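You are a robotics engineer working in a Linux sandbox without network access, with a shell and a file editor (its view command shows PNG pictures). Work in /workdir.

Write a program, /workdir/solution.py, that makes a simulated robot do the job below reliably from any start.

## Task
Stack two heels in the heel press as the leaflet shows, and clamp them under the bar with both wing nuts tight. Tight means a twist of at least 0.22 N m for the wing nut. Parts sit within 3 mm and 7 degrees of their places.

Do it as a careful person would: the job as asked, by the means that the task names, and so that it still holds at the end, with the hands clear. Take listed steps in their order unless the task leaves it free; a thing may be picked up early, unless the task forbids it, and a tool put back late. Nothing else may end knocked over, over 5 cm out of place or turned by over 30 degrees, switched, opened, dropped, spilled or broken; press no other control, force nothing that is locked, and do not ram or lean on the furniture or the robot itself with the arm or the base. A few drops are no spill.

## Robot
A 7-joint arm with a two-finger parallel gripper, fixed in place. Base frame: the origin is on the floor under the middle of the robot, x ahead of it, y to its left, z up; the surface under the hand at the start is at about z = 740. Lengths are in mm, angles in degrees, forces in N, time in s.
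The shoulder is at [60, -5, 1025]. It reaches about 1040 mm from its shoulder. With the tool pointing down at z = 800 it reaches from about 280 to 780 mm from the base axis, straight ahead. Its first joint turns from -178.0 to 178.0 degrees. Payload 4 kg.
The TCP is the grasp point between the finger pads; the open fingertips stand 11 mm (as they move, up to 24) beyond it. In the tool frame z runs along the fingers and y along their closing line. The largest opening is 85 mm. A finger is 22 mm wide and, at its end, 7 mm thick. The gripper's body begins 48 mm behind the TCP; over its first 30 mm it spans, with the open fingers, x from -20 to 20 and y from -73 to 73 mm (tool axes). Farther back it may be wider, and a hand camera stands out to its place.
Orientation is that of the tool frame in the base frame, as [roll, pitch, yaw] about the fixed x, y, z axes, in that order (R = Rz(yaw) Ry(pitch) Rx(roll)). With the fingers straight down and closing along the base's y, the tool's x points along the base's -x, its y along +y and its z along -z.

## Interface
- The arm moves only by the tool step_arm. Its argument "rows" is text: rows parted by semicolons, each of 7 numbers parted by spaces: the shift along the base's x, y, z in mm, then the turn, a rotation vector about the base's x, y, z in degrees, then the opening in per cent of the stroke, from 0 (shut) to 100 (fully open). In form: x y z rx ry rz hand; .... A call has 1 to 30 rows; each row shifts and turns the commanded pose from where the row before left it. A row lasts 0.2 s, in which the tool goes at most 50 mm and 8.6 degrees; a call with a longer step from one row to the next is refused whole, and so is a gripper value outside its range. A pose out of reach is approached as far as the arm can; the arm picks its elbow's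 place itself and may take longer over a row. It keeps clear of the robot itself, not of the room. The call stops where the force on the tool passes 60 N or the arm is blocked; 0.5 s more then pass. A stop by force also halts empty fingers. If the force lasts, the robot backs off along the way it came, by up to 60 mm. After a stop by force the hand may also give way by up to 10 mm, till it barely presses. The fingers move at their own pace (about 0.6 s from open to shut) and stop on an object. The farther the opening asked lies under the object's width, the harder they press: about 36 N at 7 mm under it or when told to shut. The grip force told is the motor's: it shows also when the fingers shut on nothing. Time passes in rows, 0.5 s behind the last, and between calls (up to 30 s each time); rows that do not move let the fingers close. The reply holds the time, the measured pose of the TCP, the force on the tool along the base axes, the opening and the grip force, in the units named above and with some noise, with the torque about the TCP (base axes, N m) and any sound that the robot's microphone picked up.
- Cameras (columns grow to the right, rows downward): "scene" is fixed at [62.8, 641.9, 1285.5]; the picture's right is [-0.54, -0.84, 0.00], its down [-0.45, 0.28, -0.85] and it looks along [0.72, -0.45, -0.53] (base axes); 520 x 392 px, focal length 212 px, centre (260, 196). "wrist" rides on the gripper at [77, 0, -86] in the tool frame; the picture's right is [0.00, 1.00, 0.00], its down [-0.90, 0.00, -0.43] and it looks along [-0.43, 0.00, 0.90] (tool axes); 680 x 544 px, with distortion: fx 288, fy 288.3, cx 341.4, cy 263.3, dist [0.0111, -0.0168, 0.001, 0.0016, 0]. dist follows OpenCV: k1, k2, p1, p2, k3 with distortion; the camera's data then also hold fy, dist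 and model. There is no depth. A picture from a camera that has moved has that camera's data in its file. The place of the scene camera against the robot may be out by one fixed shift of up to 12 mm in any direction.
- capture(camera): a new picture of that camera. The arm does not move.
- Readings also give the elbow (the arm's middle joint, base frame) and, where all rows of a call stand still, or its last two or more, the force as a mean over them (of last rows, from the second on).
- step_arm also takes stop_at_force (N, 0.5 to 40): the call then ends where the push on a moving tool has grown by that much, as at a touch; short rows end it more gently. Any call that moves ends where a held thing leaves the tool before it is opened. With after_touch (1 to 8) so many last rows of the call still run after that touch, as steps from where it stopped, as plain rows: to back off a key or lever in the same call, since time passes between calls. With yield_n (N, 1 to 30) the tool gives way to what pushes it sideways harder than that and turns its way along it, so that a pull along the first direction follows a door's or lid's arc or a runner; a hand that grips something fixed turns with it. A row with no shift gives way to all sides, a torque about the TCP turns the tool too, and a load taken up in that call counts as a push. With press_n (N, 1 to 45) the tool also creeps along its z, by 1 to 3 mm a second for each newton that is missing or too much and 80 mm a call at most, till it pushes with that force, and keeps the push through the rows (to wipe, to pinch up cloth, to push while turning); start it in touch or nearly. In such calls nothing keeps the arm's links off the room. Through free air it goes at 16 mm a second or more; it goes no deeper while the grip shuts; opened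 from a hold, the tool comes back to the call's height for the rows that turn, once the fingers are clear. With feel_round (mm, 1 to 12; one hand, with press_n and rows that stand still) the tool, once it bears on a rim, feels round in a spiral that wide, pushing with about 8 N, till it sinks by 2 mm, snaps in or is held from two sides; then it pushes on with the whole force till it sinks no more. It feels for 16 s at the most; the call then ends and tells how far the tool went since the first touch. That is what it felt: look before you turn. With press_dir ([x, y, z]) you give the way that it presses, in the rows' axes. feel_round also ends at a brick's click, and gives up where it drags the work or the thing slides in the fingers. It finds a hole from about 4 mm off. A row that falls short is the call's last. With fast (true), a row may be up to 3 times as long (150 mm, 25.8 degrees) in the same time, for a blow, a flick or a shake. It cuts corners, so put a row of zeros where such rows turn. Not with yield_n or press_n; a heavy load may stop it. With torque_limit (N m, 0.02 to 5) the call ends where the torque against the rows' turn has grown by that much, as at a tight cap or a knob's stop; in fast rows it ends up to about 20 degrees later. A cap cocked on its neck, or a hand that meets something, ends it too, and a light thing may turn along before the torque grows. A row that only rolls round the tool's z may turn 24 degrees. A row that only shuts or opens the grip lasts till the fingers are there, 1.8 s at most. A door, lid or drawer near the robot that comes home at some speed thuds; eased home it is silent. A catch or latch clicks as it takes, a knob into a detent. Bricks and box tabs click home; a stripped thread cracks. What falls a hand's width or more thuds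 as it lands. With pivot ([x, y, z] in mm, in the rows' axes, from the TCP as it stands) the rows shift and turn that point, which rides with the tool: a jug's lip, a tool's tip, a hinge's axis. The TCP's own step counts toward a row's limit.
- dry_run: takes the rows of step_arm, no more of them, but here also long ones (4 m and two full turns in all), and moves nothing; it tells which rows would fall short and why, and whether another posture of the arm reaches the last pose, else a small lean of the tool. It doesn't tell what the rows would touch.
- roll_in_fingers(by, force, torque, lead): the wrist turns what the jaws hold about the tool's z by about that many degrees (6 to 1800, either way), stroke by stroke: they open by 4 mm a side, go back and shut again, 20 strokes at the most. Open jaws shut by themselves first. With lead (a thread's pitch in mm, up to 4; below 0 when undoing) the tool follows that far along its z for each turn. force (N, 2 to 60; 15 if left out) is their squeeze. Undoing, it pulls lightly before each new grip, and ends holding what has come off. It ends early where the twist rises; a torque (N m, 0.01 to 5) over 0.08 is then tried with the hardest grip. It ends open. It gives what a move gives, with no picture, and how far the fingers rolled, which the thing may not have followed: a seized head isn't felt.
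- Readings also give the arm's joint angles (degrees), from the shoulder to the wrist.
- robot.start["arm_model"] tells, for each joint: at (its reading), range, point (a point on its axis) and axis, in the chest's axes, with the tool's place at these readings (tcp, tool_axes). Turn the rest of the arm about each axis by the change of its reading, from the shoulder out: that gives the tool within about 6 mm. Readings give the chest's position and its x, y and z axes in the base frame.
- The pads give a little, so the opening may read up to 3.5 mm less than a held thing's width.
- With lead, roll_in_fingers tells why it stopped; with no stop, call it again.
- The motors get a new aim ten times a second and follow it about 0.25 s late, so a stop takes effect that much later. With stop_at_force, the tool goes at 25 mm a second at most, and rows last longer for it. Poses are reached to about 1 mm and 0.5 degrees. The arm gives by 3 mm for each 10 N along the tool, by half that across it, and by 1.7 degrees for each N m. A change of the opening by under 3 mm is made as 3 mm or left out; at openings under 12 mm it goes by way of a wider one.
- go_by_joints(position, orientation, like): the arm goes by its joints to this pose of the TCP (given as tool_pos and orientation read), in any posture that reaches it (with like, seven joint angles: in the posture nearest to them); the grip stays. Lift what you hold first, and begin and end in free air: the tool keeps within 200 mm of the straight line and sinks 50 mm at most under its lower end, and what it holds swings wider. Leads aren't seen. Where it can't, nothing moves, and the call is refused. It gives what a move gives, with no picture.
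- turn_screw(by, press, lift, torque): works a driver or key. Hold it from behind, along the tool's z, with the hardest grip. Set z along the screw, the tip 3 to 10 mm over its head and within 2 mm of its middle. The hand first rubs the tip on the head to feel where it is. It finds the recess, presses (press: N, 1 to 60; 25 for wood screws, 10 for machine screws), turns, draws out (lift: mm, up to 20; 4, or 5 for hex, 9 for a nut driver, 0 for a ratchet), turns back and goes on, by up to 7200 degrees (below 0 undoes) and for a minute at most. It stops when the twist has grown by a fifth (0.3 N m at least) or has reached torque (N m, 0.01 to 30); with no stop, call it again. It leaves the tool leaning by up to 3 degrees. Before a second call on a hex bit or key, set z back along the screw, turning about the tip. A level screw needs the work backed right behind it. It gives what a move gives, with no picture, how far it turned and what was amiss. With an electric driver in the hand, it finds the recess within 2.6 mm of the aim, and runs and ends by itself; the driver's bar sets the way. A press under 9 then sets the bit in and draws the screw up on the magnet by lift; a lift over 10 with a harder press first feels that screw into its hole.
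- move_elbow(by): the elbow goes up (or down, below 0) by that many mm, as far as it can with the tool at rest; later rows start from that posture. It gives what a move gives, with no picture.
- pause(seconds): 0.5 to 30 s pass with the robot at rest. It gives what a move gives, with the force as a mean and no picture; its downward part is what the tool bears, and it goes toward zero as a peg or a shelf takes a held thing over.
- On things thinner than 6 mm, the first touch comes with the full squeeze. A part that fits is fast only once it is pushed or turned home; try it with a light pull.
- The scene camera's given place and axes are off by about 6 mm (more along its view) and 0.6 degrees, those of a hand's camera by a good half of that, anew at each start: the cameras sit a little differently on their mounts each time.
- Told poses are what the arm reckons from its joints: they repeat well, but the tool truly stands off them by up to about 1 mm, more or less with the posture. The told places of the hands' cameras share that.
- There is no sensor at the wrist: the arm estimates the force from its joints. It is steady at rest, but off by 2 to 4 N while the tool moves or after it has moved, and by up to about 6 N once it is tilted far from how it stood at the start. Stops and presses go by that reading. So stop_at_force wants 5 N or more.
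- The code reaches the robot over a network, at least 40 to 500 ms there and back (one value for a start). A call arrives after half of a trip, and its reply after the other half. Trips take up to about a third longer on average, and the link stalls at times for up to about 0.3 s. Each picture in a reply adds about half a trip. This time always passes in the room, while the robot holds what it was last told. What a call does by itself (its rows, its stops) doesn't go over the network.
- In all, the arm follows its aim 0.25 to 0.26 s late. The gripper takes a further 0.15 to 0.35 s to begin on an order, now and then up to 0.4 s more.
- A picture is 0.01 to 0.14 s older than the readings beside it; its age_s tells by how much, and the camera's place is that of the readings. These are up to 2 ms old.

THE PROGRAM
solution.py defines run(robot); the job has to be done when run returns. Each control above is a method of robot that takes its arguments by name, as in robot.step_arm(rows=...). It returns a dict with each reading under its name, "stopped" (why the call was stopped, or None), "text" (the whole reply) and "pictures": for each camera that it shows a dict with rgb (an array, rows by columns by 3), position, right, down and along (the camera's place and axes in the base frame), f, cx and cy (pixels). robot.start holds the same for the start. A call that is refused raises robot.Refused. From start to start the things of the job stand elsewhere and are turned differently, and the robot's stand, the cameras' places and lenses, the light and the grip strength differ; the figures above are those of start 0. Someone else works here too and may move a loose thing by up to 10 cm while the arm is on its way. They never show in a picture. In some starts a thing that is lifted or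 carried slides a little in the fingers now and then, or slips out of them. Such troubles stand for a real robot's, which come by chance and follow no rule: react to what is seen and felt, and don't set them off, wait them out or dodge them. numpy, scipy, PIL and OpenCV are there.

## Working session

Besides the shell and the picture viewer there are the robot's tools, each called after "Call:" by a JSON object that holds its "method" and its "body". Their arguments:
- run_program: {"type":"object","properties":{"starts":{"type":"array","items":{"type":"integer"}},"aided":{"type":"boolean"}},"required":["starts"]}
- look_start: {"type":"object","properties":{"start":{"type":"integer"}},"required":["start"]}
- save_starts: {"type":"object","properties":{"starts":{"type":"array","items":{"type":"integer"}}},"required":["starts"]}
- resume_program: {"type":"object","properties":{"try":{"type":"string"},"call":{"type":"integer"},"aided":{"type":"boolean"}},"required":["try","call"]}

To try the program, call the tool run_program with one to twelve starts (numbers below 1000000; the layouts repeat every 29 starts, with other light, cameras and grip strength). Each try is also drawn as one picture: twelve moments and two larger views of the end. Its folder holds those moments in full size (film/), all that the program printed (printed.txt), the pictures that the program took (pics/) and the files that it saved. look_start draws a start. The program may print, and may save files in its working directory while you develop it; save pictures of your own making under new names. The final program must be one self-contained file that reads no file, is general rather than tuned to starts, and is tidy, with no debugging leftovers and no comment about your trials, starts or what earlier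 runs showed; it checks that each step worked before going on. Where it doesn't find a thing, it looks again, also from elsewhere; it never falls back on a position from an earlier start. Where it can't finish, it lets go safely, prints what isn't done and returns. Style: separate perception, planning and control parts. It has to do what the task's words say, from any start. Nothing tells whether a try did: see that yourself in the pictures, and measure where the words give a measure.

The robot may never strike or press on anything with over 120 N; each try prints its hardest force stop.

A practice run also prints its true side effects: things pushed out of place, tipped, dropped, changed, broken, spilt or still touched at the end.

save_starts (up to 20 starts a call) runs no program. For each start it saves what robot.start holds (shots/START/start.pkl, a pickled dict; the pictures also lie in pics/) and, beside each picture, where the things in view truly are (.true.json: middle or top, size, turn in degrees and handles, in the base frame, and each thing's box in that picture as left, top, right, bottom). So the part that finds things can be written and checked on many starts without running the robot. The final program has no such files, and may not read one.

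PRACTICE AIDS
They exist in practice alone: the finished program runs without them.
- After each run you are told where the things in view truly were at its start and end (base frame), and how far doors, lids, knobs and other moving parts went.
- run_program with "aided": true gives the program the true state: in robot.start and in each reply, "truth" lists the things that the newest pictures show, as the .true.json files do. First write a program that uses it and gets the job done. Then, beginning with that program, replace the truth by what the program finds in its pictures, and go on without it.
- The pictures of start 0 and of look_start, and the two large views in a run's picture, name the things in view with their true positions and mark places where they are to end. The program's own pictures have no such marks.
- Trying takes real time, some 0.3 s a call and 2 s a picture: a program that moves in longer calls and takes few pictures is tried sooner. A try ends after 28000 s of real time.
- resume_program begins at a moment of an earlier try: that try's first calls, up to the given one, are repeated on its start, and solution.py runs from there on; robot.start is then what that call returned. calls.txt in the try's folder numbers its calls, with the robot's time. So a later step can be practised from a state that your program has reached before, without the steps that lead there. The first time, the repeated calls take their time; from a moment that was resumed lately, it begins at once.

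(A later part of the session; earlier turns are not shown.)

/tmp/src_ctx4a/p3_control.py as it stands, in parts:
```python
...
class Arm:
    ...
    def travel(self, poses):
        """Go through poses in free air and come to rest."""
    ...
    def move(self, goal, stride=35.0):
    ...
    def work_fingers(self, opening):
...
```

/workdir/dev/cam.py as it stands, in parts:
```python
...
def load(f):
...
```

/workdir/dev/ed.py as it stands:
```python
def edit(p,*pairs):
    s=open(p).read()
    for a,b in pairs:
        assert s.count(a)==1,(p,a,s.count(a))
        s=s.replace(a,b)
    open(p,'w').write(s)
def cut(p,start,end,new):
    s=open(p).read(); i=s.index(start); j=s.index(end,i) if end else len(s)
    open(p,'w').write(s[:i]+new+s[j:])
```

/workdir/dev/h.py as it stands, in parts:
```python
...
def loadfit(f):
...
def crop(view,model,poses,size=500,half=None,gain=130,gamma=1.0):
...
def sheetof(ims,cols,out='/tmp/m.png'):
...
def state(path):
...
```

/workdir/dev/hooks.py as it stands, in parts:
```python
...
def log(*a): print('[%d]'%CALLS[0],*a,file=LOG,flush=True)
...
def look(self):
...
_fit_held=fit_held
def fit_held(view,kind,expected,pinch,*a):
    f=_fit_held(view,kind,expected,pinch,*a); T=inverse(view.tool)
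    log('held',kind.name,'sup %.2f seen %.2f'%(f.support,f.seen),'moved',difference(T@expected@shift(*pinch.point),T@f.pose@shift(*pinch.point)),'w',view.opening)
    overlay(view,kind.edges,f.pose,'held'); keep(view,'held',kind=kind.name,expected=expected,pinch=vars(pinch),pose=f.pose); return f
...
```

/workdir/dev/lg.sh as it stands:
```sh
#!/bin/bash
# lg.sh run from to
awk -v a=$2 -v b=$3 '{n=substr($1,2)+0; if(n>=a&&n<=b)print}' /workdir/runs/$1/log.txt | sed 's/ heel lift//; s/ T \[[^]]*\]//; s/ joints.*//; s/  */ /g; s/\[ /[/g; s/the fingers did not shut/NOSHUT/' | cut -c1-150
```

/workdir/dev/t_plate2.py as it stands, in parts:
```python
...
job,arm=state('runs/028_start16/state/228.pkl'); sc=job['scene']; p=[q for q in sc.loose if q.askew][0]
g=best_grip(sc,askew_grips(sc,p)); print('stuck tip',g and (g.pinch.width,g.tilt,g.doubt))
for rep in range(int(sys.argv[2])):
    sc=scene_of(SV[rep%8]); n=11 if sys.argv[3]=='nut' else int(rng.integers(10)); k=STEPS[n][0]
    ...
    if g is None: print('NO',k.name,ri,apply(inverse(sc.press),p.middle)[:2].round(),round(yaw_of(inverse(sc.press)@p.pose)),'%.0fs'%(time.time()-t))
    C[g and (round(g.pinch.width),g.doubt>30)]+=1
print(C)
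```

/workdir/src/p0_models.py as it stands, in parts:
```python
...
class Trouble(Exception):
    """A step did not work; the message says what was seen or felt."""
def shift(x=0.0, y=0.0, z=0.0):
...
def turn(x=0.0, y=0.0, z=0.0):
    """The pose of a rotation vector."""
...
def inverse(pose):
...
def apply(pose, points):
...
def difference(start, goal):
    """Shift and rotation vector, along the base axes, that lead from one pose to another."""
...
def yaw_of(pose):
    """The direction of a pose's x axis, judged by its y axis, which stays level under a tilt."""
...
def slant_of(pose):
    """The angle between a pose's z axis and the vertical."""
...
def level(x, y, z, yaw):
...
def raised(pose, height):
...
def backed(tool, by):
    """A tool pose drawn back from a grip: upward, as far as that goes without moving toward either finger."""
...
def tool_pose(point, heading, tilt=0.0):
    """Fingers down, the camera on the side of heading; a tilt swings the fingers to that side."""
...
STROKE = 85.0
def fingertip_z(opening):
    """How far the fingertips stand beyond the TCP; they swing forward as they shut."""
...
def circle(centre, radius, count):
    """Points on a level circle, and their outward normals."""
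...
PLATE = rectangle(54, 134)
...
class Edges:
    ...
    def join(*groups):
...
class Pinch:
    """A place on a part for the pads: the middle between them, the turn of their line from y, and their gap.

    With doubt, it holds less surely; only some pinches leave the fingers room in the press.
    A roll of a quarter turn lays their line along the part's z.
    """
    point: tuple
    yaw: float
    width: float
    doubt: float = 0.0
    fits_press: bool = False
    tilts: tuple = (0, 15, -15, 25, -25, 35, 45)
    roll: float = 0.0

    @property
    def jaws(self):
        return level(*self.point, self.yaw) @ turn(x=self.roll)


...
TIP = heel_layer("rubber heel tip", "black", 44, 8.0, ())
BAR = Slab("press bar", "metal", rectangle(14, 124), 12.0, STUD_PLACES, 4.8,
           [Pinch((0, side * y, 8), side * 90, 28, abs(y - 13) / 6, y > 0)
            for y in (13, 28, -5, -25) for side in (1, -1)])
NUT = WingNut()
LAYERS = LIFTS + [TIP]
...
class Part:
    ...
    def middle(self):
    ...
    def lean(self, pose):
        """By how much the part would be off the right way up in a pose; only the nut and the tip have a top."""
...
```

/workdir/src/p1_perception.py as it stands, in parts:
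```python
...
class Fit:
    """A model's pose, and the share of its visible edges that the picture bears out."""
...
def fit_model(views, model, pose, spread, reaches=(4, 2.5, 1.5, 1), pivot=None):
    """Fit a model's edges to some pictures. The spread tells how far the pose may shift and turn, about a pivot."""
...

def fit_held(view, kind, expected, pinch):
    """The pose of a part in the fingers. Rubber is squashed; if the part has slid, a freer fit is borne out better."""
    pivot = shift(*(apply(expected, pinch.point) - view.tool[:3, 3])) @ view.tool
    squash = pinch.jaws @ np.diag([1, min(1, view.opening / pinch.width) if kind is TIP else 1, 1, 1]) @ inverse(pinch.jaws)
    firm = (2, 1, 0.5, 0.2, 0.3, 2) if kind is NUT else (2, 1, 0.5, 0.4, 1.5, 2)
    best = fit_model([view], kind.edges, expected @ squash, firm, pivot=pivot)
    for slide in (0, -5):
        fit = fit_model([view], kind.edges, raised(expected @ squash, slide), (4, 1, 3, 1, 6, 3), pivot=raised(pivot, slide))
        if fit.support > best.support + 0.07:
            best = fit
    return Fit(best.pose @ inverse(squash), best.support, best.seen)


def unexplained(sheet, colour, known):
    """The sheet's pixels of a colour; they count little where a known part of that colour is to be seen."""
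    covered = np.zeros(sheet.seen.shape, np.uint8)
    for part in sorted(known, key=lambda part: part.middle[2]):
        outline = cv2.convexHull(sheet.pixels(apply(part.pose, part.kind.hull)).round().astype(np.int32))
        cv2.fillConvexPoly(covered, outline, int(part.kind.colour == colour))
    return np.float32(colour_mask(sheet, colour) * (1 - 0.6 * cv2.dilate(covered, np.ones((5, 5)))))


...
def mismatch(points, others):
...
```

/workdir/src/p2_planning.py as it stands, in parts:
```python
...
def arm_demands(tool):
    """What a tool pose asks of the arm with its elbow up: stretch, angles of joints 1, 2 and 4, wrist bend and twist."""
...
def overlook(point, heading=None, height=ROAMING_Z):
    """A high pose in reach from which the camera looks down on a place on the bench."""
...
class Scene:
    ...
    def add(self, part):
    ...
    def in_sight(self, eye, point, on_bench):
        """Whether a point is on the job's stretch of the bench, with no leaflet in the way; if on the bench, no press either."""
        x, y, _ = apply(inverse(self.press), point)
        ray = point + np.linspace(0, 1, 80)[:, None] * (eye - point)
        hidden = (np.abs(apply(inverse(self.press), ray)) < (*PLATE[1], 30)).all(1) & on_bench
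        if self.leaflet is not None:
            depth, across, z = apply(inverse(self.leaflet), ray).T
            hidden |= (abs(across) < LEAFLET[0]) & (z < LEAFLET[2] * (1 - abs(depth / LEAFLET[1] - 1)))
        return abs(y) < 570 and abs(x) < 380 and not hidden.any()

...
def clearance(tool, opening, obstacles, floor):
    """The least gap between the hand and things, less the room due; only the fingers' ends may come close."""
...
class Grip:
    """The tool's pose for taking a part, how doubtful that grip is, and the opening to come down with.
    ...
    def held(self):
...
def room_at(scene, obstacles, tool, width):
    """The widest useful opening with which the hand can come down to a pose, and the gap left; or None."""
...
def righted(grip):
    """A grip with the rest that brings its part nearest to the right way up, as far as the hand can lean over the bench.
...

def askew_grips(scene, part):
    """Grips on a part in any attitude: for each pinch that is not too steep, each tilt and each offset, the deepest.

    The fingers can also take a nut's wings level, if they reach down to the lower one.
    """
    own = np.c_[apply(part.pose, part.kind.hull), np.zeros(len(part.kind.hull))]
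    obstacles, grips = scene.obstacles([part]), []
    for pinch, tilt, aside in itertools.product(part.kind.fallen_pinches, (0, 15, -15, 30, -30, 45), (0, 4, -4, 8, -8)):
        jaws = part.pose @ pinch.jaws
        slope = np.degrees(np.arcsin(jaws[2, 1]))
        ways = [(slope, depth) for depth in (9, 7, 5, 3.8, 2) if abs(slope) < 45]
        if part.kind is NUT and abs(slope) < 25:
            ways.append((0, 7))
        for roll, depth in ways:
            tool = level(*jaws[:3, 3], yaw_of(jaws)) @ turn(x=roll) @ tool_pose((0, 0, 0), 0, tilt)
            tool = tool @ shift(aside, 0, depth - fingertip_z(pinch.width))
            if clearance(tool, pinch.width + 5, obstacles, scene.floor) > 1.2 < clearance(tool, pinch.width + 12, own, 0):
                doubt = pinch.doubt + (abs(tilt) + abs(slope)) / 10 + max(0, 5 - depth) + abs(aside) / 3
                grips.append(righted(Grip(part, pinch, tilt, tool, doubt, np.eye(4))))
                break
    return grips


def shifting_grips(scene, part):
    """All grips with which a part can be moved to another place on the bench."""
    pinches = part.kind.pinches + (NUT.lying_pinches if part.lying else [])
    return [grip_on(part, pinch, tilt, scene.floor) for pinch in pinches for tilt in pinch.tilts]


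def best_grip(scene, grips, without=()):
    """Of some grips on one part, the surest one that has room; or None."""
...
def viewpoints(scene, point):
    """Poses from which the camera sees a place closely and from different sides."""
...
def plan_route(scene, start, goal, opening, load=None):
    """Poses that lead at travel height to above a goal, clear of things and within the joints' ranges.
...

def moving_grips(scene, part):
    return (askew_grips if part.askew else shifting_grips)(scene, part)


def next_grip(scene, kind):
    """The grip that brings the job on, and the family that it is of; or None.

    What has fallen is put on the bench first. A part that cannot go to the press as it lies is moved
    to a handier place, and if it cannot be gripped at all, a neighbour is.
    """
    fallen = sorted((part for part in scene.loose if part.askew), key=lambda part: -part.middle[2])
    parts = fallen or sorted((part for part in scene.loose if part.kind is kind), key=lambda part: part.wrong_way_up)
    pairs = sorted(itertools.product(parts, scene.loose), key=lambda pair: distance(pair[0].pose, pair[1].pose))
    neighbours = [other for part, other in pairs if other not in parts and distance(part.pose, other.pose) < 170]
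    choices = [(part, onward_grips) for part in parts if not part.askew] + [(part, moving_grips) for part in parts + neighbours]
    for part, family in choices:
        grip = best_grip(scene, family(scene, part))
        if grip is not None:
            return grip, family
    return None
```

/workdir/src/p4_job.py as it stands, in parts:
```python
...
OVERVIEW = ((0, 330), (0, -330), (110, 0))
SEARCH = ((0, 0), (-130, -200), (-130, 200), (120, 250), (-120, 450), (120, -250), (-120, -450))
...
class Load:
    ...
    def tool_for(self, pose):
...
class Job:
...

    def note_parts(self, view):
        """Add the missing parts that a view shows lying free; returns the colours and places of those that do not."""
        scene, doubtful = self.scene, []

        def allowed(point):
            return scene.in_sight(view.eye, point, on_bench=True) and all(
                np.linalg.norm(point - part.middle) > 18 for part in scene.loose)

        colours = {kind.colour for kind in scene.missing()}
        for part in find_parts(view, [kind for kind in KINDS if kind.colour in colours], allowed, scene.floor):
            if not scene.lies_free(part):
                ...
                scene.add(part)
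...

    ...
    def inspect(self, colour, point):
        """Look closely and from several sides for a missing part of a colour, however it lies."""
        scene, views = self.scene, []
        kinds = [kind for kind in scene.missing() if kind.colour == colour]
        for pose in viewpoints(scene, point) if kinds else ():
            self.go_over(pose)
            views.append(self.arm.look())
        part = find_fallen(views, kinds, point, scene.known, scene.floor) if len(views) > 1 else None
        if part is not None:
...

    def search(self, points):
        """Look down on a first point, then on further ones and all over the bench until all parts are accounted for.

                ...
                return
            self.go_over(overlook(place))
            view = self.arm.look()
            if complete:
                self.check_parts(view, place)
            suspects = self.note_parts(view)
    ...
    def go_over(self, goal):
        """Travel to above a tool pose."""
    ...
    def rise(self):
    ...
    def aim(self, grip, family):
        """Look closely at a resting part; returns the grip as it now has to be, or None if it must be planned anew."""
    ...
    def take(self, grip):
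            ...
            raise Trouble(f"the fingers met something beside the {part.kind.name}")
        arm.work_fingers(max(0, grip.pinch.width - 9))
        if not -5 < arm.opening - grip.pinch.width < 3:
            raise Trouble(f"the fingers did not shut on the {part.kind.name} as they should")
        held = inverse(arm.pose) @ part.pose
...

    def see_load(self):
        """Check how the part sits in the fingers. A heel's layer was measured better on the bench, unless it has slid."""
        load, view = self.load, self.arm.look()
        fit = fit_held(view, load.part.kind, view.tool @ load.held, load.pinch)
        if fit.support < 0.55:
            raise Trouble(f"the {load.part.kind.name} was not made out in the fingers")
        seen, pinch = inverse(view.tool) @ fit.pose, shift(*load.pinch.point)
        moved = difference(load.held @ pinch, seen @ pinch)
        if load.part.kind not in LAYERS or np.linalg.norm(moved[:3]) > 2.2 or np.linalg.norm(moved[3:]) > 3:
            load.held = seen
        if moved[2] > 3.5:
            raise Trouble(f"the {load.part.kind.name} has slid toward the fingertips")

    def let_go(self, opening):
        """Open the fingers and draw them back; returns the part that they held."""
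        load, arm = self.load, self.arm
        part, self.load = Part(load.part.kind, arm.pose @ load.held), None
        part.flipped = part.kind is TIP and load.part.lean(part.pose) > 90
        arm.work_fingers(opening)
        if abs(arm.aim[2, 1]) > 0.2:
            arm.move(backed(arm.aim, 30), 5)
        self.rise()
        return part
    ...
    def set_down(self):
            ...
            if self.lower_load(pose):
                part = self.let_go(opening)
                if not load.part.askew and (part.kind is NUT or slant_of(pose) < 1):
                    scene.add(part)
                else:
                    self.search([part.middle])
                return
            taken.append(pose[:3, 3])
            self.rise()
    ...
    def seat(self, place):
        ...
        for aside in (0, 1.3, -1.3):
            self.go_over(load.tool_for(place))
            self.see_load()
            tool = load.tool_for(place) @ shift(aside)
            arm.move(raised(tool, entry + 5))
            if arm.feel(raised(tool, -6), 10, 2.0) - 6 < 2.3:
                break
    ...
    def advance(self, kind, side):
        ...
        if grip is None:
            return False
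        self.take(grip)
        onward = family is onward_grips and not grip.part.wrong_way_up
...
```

```bash
cd /workdir; python3 - <<'E'
exec(open('dev/ed.py').read())
cut('src/p2_planning.py','def askew_grips','def shifting_grips','''def deepest_grips(scene, part, pinches):
    """Grips on a part in any attitude: for each pinch that is not too steep, each tilt and each offset, the deepest.

    The fingers can also take a nut's wings level, if they reach down to the lower one.
    """
    own = np.c_[apply(part.pose, part.kind.hull), np.zeros(len(part.kind.hull))]
    obstacles = scene.obstacles([part])
    obstacles = obstacles[np.linalg.norm(obstacles[:, :3] - part.middle, axis=1) < 330]
    rest = shift(*-part.pose[:2, 3], -own[:, 2].min()) @ part.pose
    for pinch, tilt, aside in itertools.product(pinches, (0, 15, -15, 30, -30, 45), (0, 4, -4, 8, -8)):
        jaws = part.pose @ pinch.jaws
        slope = np.degrees(np.arcsin(jaws[2, 1]))
        ways = [(slope, depth) for depth in (9, 7, 5, 3.8, 2) if abs(slope) < 45]
        if part.kind is NUT and 1 < abs(slope) < 25:
            ways.append((0, 7))
        for roll, depth in ways:
            tool = level(*jaws[:3, 3], yaw_of(jaws)) @ turn(x=roll) @ tool_pose((0, 0, 0), 0, tilt)
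            tool = tool @ shift(aside, 0, depth - fingertip_z(pinch.width))
            if clearance(tool, pinch.width + 5, obstacles, scene.floor) > 1.2 < clearance(tool, pinch.width + 12, own, 0):
                doubt = pinch.doubt + (abs(tilt) + abs(slope)) / 10 + max(0, 5 - depth) + abs(aside) / 3
                yield Grip(part, pinch, tilt, tool, doubt, rest)
                break


def askew_grips(scene, part):
    """Grips with which a fallen part can be put on the bench."""
    return [righted(grip) for grip in deepest_grips(scene, part, part.kind.fallen_pinches)]


def rough_grips(scene, part):
    """Level grips across a whole part, in any direction; it turns in the fingers as they shut."""
    pinches = []
    for line in circle((0, 0, 0), 1, 24)[1] @ part.pose[:3, :3]:
        along = (part.kind.hull - part.kind.middle) @ line
        point = part.kind.middle + line * (along.max() + along.min()) / 2
        yaw, roll = np.degrees([np.arctan2(-line[0], line[1]), np.arcsin(line[2])])
        pinches.append(Pinch(tuple(point), yaw, np.ptp(along), np.ptp(along) / 8, roll=roll, rough=True))
    return list(deepest_grips(scene, part, [pinch for pinch in pinches if pinch.width < STROKE - 12]))


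''')
edit('src/p0_models.py',
("""    A roll of a quarter turn lays their line along the part's z.
""","""    A roll of a quarter turn lays their line along the part's z. In a rough pinch the gap may end up smaller.
"""),
("""    roll: float = 0.0

""","""    roll: float = 0.0
    rough: bool = False

"""))
s=open('dev/t_plate2.py').read().replace("g=best_grip(sc,askew_grips(sc,p))\n    if g is None","g=best_grip(sc,askew_grips(sc,p)) or best_grip(sc,rough_grips(sc,p))\n    if g is None").replace("(round(g.pinch.width),g.doubt>30)","(g.pinch.rough,)")
open('dev/t_plate2.py','w').write(s)
E
(python3 dev/t_plate2.py 1 40 nut > /tmp/f0 2>&1 & python3 dev/t_plate2.py 2 40 lay > /tmp/f1 2>&1; wait; cat /tmp/f0 /tmp/f1)
```

```text
stuck tip (8.0, -15, np.float64(11.681074066619843))
NO wing nut 2 [14. 92.] 94 11s
NO wing nut 0 [-20.  90.] -96 12s
NO wing nut 0 [31. -9.] 58 15s
NO wing nut 0 [ 37. -79.] 142 12s
Counter({(False,): 22, (True,): 14, None: 4})
stuck tip (8.0, -15, np.float64(11.681074066619843))
NO rubber heel tip 0 [  33. -103.] 105 10s
NO largest heel lift 0 [-34. -79.] -131 7s
Counter({(False,): 37, None: 2, (True,): 1})
```

```bash
cd /workdir; dev/lg.sh 028_start13 300 400 | cut -c1-130 | head -30; cat > /tmp/a.py <<'E'
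exec(open('/workdir/dev/h.py').read())
fs=sorted(glob.glob('runs/028_start13/state/*.pkl'),key=lambda f:int(f.split('/')[-1][:-4])); print([f.split('/')[-1] for f in fs[-5:]])
job,arm=state(fs[-1]); sc=job['scene']; a=arm['aim']; print(apply(inverse(sc.press),a[:3,3]),np.array(arm_demands(a)),clearance(a,arm['opening'],sc.obstacles(),sc.floor))
for x,y in SEARCH+OVERVIEW:
    P=overlook(apply(sc.press,(x,y,0))); print(x,y,plan_route(sc,a,P,arm['opening']) is not None,clearance(P,40,sc.obstacles(),sc.floor).round(),end=' | ')
E
python3 /tmp/a.py
```

```text
[300] set down slant 6 tool slant 62
[301] DEV DROP wing nut [-174. -210. 108.]
[302] SOUND heard: thud, thud
[304] TROUBLE in set_down dev drop
[304] TROUBLE in advance dev drop
[304] RECOVER 33.6 33.0 True
[306] search [[509. -242. 864.]
[316] inspect wing nut [675. -28. 759.] 4 None
[326] inspect wing nut [680. -119. 759.] 4 None
[338] inspect wing nut [317. -185. 759.] 4 None
[348] inspect wing nut [673. -72. 759.] 4 None
[360] inspect wing nut [671. 20. 759.] 4 None
[372] inspect wing nut [325. -327. 759.] 4 None
[380] inspect wing nut [634. -122. 759.] 4 None
[390] inspect wing nut [688. -513. 759.] 3 None
[392] TROUBLE in search no clear way was found for the hand
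[392] TROUBLE in recover no clear way was found for the hand
[392] RECOVER 41.5 41.6 False
[394] search [[642. -418. 923.]] missing ['wing nut']
[398] TROUBLE in search no clear way was found for the hand
[398] TROUBLE in recover no clear way was found for the hand
[398] RECOVER 49.6 49.5 False
[400] search [[672. -418. 923.]] missing ['wing nut']
['300.pkl', '304.pkl', '392.pkl', '398.pkl', '468.pkl']
[ -19.35 -367.41  168.32] [663.23 -33.72  51.25  51.71  59.27  -8.63] 72.27847286957518
0 0 True 346.0 | -130 -200 True 346.0 | -130 200 True 346.0 | 120 250 True 346.0 | -120 450 True 346.0 | 120 -250 True 346.0 | -120 -450 True 346.0 | 0 330 True 346.0 | 0 -330 True 346.0 | 110 0 True 346.0 | 
```

```bash
cd /workdir; python3 - <<'E'
exec(open('dev/ed.py').read())
cut('src/p2_planning.py','def moving_grips',None,'''def moving_grips(scene, part):
    return (askew_grips if part.askew else shifting_grips)(scene, part)


def in_the_way(scene, part):
    """The loose parts that leave no room for the grip which a part would otherwise offer."""
    others = [other for other in scene.loose if other is not part]
    grip = best_grip(scene, moving_grips(scene, part), others)
    return [other for other in others if grip is not None and not room_at(
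        scene, scene.obstacles([part] + [each for each in others if each is not other]), grip.tool, grip.pinch.width)]


def next_grip(scene, kind):
    """The grip that brings the job on, and the family that it is of; or None.

    What has fallen is put on the bench first. A part that cannot go to the press as it lies is moved to a handier
    place; if there is no room for that either, what is in the way is moved, or else the part is gripped roughly.
    """
    fallen = sorted((part for part in scene.loose if part.askew), key=lambda part: -part.middle[2])
    parts = fallen or sorted((part for part in scene.loose if part.kind is kind), key=lambda part: part.wrong_way_up)
    choices = itertools.chain(((part, onward_grips) for part in parts if not part.askew),
                              ((part, moving_grips) for part in parts),
                              ((other, moving_grips) for part in parts for other in in_the_way(scene, part)),
                              ((part, rough_grips) for part in parts))
    for part, family in choices:
        grip = best_grip(scene, family(scene, part))
        if grip is not None:
            return grip, family
    return None
''')
edit('src/p2_planning.py',
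("""        \"\"\"Whether a point is on the job's stretch of the bench, with no leaflet in the way; if on the bench, no press either.\"\"\"
""","""        \"\"\"Whether a point is on the job's stretch of the bench and not behind the leaflet.

        For a point on the bench itself, neither the press nor what is in it may be in the way.
        \"\"\"
"""),
("""        hidden = (np.abs(apply(inverse(self.press), ray)) < (*PLATE[1], 30)).all(1) & on_bench
""","""        hidden = (np.abs(apply(inverse(self.press), ray)) < (*PLATE[1], 30)).all(1)
        hidden |= mismatch(ray, [self.press[:3, 3]] + [part.middle for part in self.placed]) < 22
        hidden &= on_bench
"""))
edit('src/p1_perception.py',
("firm = (2, 1, 0.5, 0.2, 0.3, 2) if kind is NUT","firm = (2, 1, 0.15, 0.2, 0.3, 2) if kind is NUT"))
edit('src/p4_job.py',
("""        for pose in viewpoints(scene, point) if kinds else ():
            self.go_over(pose)
            views.append(self.arm.look())
""","""        for pose in viewpoints(scene, point) if kinds else ():
            views += filter(None, [self.look_from(pose)])
"""),
("        scene, views = self.scene, []\n        kinds =","        scene, views = self.scene, []\n        kinds ="),
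("""            self.go_over(overlook(place))
            view = self.arm.look()
            if complete:
""","""            view = self.look_from(overlook(place))
            if view is None:
                continue
            if complete:
"""),
("""    def note_parts(self, view):
""","""    def look_from(self, pose):
        \"\"\"The view from a pose, or None if there is no clear way to it.\"\"\"
        route = plan_route(self.scene, self.arm.aim, pose, self.arm.opening)
        if route is None:
            return None
        self.arm.travel(route)
        return self.arm.look()

    def note_parts(self, view):
"""),
("""        arm.work_fingers(max(0, grip.pinch.width - 9))
        if not -5 < arm.opening - grip.pinch.width < 3:
""","""        arm.work_fingers(0 if grip.pinch.rough else max(0, grip.pinch.width - 9))
        if not (1.5 if grip.pinch.rough else grip.pinch.width - 5) < arm.opening < grip.pinch.width + 3:
"""),
("""        \"\"\"Check how the part sits in the fingers. A heel's layer was measured better on the bench, unless it has slid.\"\"\"
""","""        \"\"\"Check how the part sits in the fingers; returns whether it was made out.

        A heel's layer was measured better on the bench, unless it has slid.
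        \"\"\"
"""),
("""            raise Trouble(f"the {load.part.kind.name} was not made out in the fingers")
        seen, pinch""","""            return False
        seen, pinch"""),
("""            raise Trouble(f"the {load.part.kind.name} has slid toward the fingertips")

""","""            raise Trouble(f"the {load.part.kind.name} has slid toward the fingertips")
        return True

    def carry_over(self, place):
        \"\"\"Bring the held part over a place; returns the tool's pose for putting it there.\"\"\"
        self.go_over(self.load.tool_for(place))
        if not self.see_load():
            raise Trouble(f"the {self.load.part.kind.name} was not made out in the fingers")
        return self.load.tool_for(place)

"""),
("""            self.go_over(load.tool_for(place))
            self.see_load()
            tool = load.tool_for(place) @ shift(aside)
""","""            tool = self.carry_over(place) @ shift(aside)
"""),
("""            self.go_over(load.tool_for(place))
            self.see_load()
            tool = load.tool_for(place)
            arm.move(raised(tool, 5))
""","""            tool = self.carry_over(place)
            arm.move(raised(tool, 5))
"""),
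("""                if not load.part.askew and (part.kind is NUT or slant_of(pose) < 1):
                    scene.add(part)
                else:
                    self.search([part.middle])
""","""                if load.part.askew or load.pinch.rough or (part.kind is not NUT and slant_of(load.rest) > 1):
                    self.search([part.middle])
                else:
                    scene.add(replace(part, pose=pose))
"""),
)
E
grep -n "def let_go" -A 12 src/p4_job.py; cat > /tmp/a.py <<'E'
exec(open('/workdir/dev/h.py').read())
out=[]
for f in sorted(glob.glob('runs/02[68]*/fits/*_held.pkl')):
    d=pickle.load(open(f,'rb'))
    if d['kind']=='wing nut':
        d=loadfit(f); v=d['v']; p=Pinch(**d['pinch']); T=inverse(v.tool)
        ft=fit_held(v,NUT,d['expected'],p); m=difference(T@d['expected']@shift(*p.point),T@ft.pose@shift(*p.point)); out.append('%.1f/%.1f/%d'%(m[0],m[2],100*ft.support))
print(' '.join(out))
E
python3 /tmp/a.py
```

```text
235:    def let_go(self, opening):
236-        """Open the fingers and draw them back; returns the part that they held."""
237-        load, arm = self.load, self.arm
238-        part, self.load = Part(load.part.kind, arm.pose @ load.held), None
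239-        part.flipped = part.kind is TIP and load.part.lean(part.pose) > 90
240-        arm.work_fingers(opening)
241-        if abs(arm.aim[2, 1]) > 0.2:
242-            arm.move(backed(arm.aim, 30), 5)
243-        self.rise()
244-        return part
245-
246-    def lower_load(self, pose):
247-        """Bring the held part down on the bench; returns whether it met nothing on the way."""
0.3/0.1/94 -0.1/0.1/98 0.2/0.1/95 -0.0/0.0/98 -0.4/0.1/99 -0.1/0.1/97 -0.1/0.1/99 -0.0/0.1/93 -2.3/3.5/87 -0.1/0.1/97 -2.7/4.7/87 -0.0/0.0/92 -0.7/0.1/99 -0.1/0.1/99 -0.6/0.1/97 -0.0/0.1/96 -1.6/3.1/90 -0.7/1.0/95 -1.4/3.0/90 -0.0/0.0/86 -0.9/0.1/93 -0.0/0.1/88 -1.1/0.1/95 -0.0/0.0/87 -1.5/1.6/98 -0.1/0.1/94 -0.7/0.1/95 -0.2/2.0/99 -0.6/0.1/94 -0.1/0.1/96 0.1/0.1/92 -0.0/0.0/87 -2.4/4.1/88 -0.1/0.1/95 -1.2/2.4/93 -2.6/3.4/97 -0.1/0.1/94
```

```bash
cd /workdir; for r in runs/02[68]_*; do python3 - $r <<'E'
import sys,re,numpy as np
L=open(sys.argv[1]+'/log.txt').read().split('\n'); out=[]; held=[]
pos=lambda l:[float(x) for x in re.search(r'pos \[([^]]*)\]',l).group(1).split(',')]
for l in L:
    if 'take wing' in l: held=[]; nz=float(re.search(r'nut \[([^]]*)\]',l).group(1).split()[2])
    if 'stop_a=8' in l: z0=pos(l)[2]
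    if 'stop_a=6' in l: z1=pos(l)[2]
    if 'held wing' in l: held.append([float(x) for x in re.search(r'moved \[([^]]*)\]',l).group(1).split()])
    if 'torque=0.45' in l: out.append('fitz %.1f touch %.1f end %.1f nz %.1f z0 %.1f'%(np.sum(held,0)[2],z1-z0,pos(l)[2]-z0,nz,z0))
if out: print(sys.argv[1][5:],' | '.join(out))
E
done; cat > /tmp/a.py <<'E'
exec(open('/workdir/dev/h.py').read())
ims=[]
for r in ('026_start12','028_start15','026_start10'):
  for f in [f for f in sorted(glob.glob('runs/%s/fits/*_held.pkl'%r)) if pickle.load(open(f,'rb'))['kind']=='wing nut'][:1]:
        d=loadfit(f); ims.append(crop(d['v'],NUT.edges,[d['pose'],d['expected']],520))
sheetof(ims,3)
E
python3 /tmp/a.py
```

```text
026_start10 fitz 0.9 touch 77.6 end 76.8 nz 750.5 z0 767.8 | fitz 0.9 touch 78.0 end 77.0 nz 750.6 z0 767.5
026_start11 fitz 1.4 touch 78.0 end 77.5 nz 751.0 z0 768.7 | fitz 1.3 touch 78.0 end 77.4 nz 751.0 z0 768.4
026_start12 fitz 2.1 touch 78.0 end 77.5 nz 751.7 z0 769.4 | fitz 2.1 touch 78.6 end 78.0 nz 751.7 z0 768.8
026_start6 fitz 1.3 touch 78.7 end 77.7 nz 751.4 z0 768.5 | fitz 1.2 touch 78.6 end 77.8 nz 751.5 z0 769.0
026_start7 fitz 1.9 touch 78.4 end 77.7 nz 751.5 z0 768.3 | fitz 1.5 touch 78.1 end 77.3 nz 751.5 z0 769.2
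026_start8 fitz 0.9 touch 77.9 end 77.2 nz 751.2 z0 768.2 | fitz 0.5 touch 78.2 end 76.6 nz 751.2 z0 769.1
026_start9 fitz 1.2 touch 78.8 end 78.3 nz 751.1 z0 768.4 | fitz 2.5 touch 80.1 end 79.3 nz 751.1 z0 768.9
028_start14 fitz 0.8 touch 77.2 end 76.6 nz 750.8 z0 768.3 | fitz 0.6 touch 77.6 end 77.0 nz 750.9 z0 767.8
028_start15 fitz 2.2 touch 79.0 end 78.9 nz 750.2 z0 768.3 | fitz 4.6 touch 80.8 end 76.9 nz 750.2 z0 768.3 | fitz 2.2 touch 80.7 end 79.9 nz 750.4 z0 767.3
```

View /tmp/m.png

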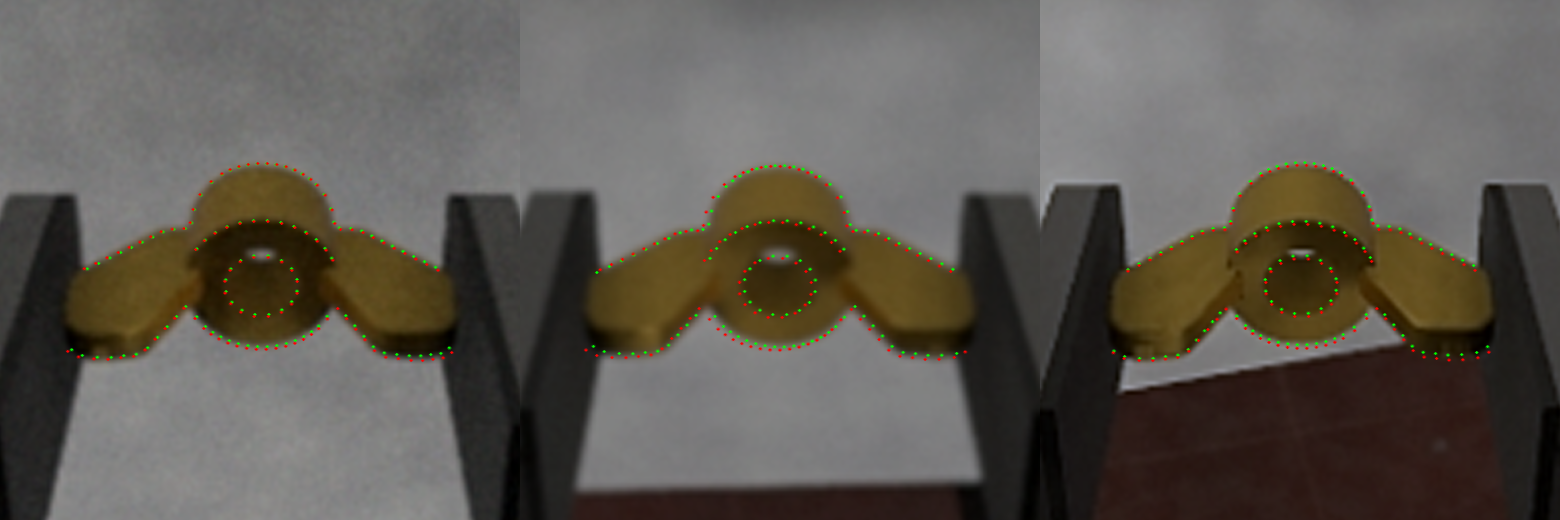

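```bash
cd /workdir; cat > /tmp/a.py <<'E'
exec(open('/workdir/dev/h.py').read())
R={}
def firm(view,kind,expected,pinch):
    pivot = shift(*(apply(expected, pinch.point) - view.tool[:3, 3])) @ view.tool
    squash = pinch.jaws @ np.diag([1, min(1, view.opening / pinch.width) if kind is TIP else 1, 1, 1]) @ inverse(pinch.jaws)
    f=fit_model([view], kind.edges, expected @ squash, (3,1,.05,.2,.3 if kind is not BAR else 1.5,2), pivot=pivot)
    return Fit(f.pose@inverse(squash),f.support,f.seen)
prev=None
for f in sorted(glob.glob('runs/02[568]*/fits/*_held.pkl')):
    d=loadfit(f); v=d['v']; p=Pinch(**d['pinch']); T=inverse(v.tool); k=d['k']
    n=int(f.split('/')[-1][:3])
    if prev and prev[0]==f[:-12] and n-prev[1]<=3: exp=v.tool@prev[2]; second=1
    else: exp=d['expected']; second=0
    prev=(f[:-12],n,T@exp)
    ft=firm(v,k,exp,p); m=difference(T@exp@shift(*p.point),T@ft.pose@shift(*p.point))
    o=difference(T@exp@shift(*p.point),T@d['pose']@shift(*p.point))
    R.setdefault(k.colour,[]).append([m[0],m[1],m[5],ft.support])
    if abs(m[0])>1.5 or abs(m[1])>1.3 or abs(m[5])>2.5 or ft.support<.65: print(f[5:-9],k.name[:7],second,m[[0,1,5]].round(1),'%.2f'%ft.support,'old',o.round(1))
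for c,r in R.items(): r=np.array(r); print(c,len(r),'med',np.median(r,0),'mad',1.48*np.median(abs(r-np.median(r,0)),0))
E
python3 /tmp/a.py
```

```text
025_start3/fits/117 medium  0 [0.6 0.3 1.1] 0.63 old [ 0.3  0.1  0.8  0.1 -5.1  0.3]
025_start5/fits/091 medium  0 [-1.6  0.4  0.1] 0.80 old [-1.5  0.4 -0.2 -0.  -0.6  0. ]
025_start5/fits/119 medium  0 [-1.6  0.3 -0.1] 0.84 old [-1.2  0.4 -0.5  0.2 -0.1 -0. ]
025_start5/fits/161 small h 0 [3.7 0.1 0.5] 0.47 old [ 2.4  0.1  2.  -0.2  3.  -0.8]
025_start5/fits/166 small h 0 [-1.4  0.4 -1.7] 0.15 old [-0.4  1.3 -0.3 -0.  -3.2  0.4]
026_start11/fits/207 rubber  0 [-0.8  0.7  0.5] 0.55 old [-1.1  0.6  0.8  0.2  1.7  0.6]
026_start11/fits/225 rubber  1 [-0.5  0.  -0.3] 0.61 old [-0.8  0.1  1.1 -0.5  1.2 -0.4]
026_start2/fits/214 rubber  1 [ 0.3 -0.4 -0.4] 0.64 old [ 0.1 -0.5  0.5 -0.3  1.5 -0.7]
026_start6/fits/199 rubber  1 [-1.3  0.1 -0.5] 0.63 old [-1.6  0.2  0.8 -0.4  1.  -0.6]
028_start13/fits/236 rubber  0 [-1.2 -0.3 -0.6] 0.53 old [-0.9 -0.4 -0.3 -0.   1.2 -0.8]
028_start15/fits/368 wing nu 0 [ 0.1  0.1 -5.6] 0.59 old [-1.2  0.2  2.4  0.9 -5.8 -5.5]
brown 115 med [-0.49  0.1  -0.01  0.87] mad [0.59 0.31 0.18 0.07]
tan 115 med [-0.26  0.17  0.02  0.93] mad [0.51 0.41 0.15 0.04]
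black 60 med [-0.41  0.13 -0.12  0.79] mad [0.65 0.28 0.42 0.16]
metal 26 med [ 0.43  0.07 -0.11  0.83] mad [0.5  0.51 0.22 0.06]
brass 41 med [ 0.1   0.18 -0.07  0.88] mad [0.6  0.28 0.37 0.08]
```

```bash
cd /workdir; python3 - <<'E'
exec(open('dev/ed.py').read())
cut('src/p1_perception.py','def fit_held','def unexplained','''def fit_held(view, kind, expected, pinch):
    """The pose of a part in the fingers, where rubber is squashed.

    One view tells too little of its depth, so a slide toward the fingertips shows as a shift toward the camera.
    """
    pivot = shift(*(apply(expected, pinch.point) - view.tool[:3, 3])) @ view.tool
    squeeze = min(1, view.opening / pinch.width) if kind is TIP else 1
    squash = pinch.jaws @ np.diag([1, squeeze, 1, 1]) @ inverse(pinch.jaws)
    fit = fit_model([view], kind.edges, expected @ squash, (3, 1, 0.05, 0.2, 1.5 if kind is BAR else 0.3, 2), pivot=pivot)
    return replace(fit, pose=fit.pose @ inverse(squash))


''')
cut('src/p4_job.py','    def see_load','    def carry_over','''    def see_load(self):
        """Check that the part has not slid in the fingers; returns whether it was made out there.

        A heel's layer was measured better on the bench than it can be in the hand.
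        """
        load, view = self.load, self.arm.look()
        fit = fit_held(view, load.part.kind, view.tool @ load.held, load.pinch)
        seen, pinch = inverse(view.tool) @ fit.pose, shift(*load.pinch.point)
        moved = difference(load.held @ pinch, seen @ pinch)
        if np.linalg.norm(moved[:3]) > 2.4 or np.linalg.norm(moved[3:]) > 4:
            load.held = shift(z=3) @ load.held
            raise Trouble(f"the {load.part.kind.name} has slid in the fingers")
        if fit.support > 0.6 and load.part.kind not in LAYERS:
            load.held = seen
        return fit.support > 0.45

''')
edit('src/p4_job.py',
("""        \"\"\"Open the fingers and draw them back; returns the part that they held.\"\"\"
        load, arm = self.load, self.arm
        part, self.load = Part(load.part.kind, arm.pose @ load.held), None
        part.flipped = part.kind is TIP and load.part.lean(part.pose) > 90
        arm.work_fingers(opening)
        if abs(arm.aim[2, 1]) > 0.2:
            arm.move(backed(arm.aim, 30), 5)
        self.rise()
        return part
""","""        \"\"\"Open the fingers and draw them back.\"\"\"
        arm, self.load = self.arm, None
        arm.work_fingers(opening)
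        if abs(arm.aim[2, 1]) > 0.2:
            arm.move(backed(arm.aim, 30), 5)
        self.rise()
"""),
("""                part = self.let_go(opening)
                if load.part.askew or load.pinch.rough or (part.kind is not NUT and slant_of(load.rest) > 1):
                    self.search([part.middle])
                else:
                    scene.add(replace(part, pose=pose))
""","""                self.let_go(opening)
                part = replace(load.part, pose=pose)
                if part.askew or load.pinch.rough or (part.kind is not NUT and slant_of(pose) > 1):
                    self.search([part.middle])
                else:
                    scene.add(part)
"""))
E
dev/build.sh dev/hooks.py dev/exp_slip.py; python3 dev/t_plan.py | sed 's/!NOROOM//g' | cut -c1-60 | head -3
```

```text
1 2s largest:s25/14:0 D0/14 | largest:D0/14 | large:D0/14 | 
2 3s largest:D0/14 | largest:D0/14 | large:s15/14:0 D0/14 | 
3 1s largest:D10/14 | largest:D0/14 | large:D0/14 | large:D0
```

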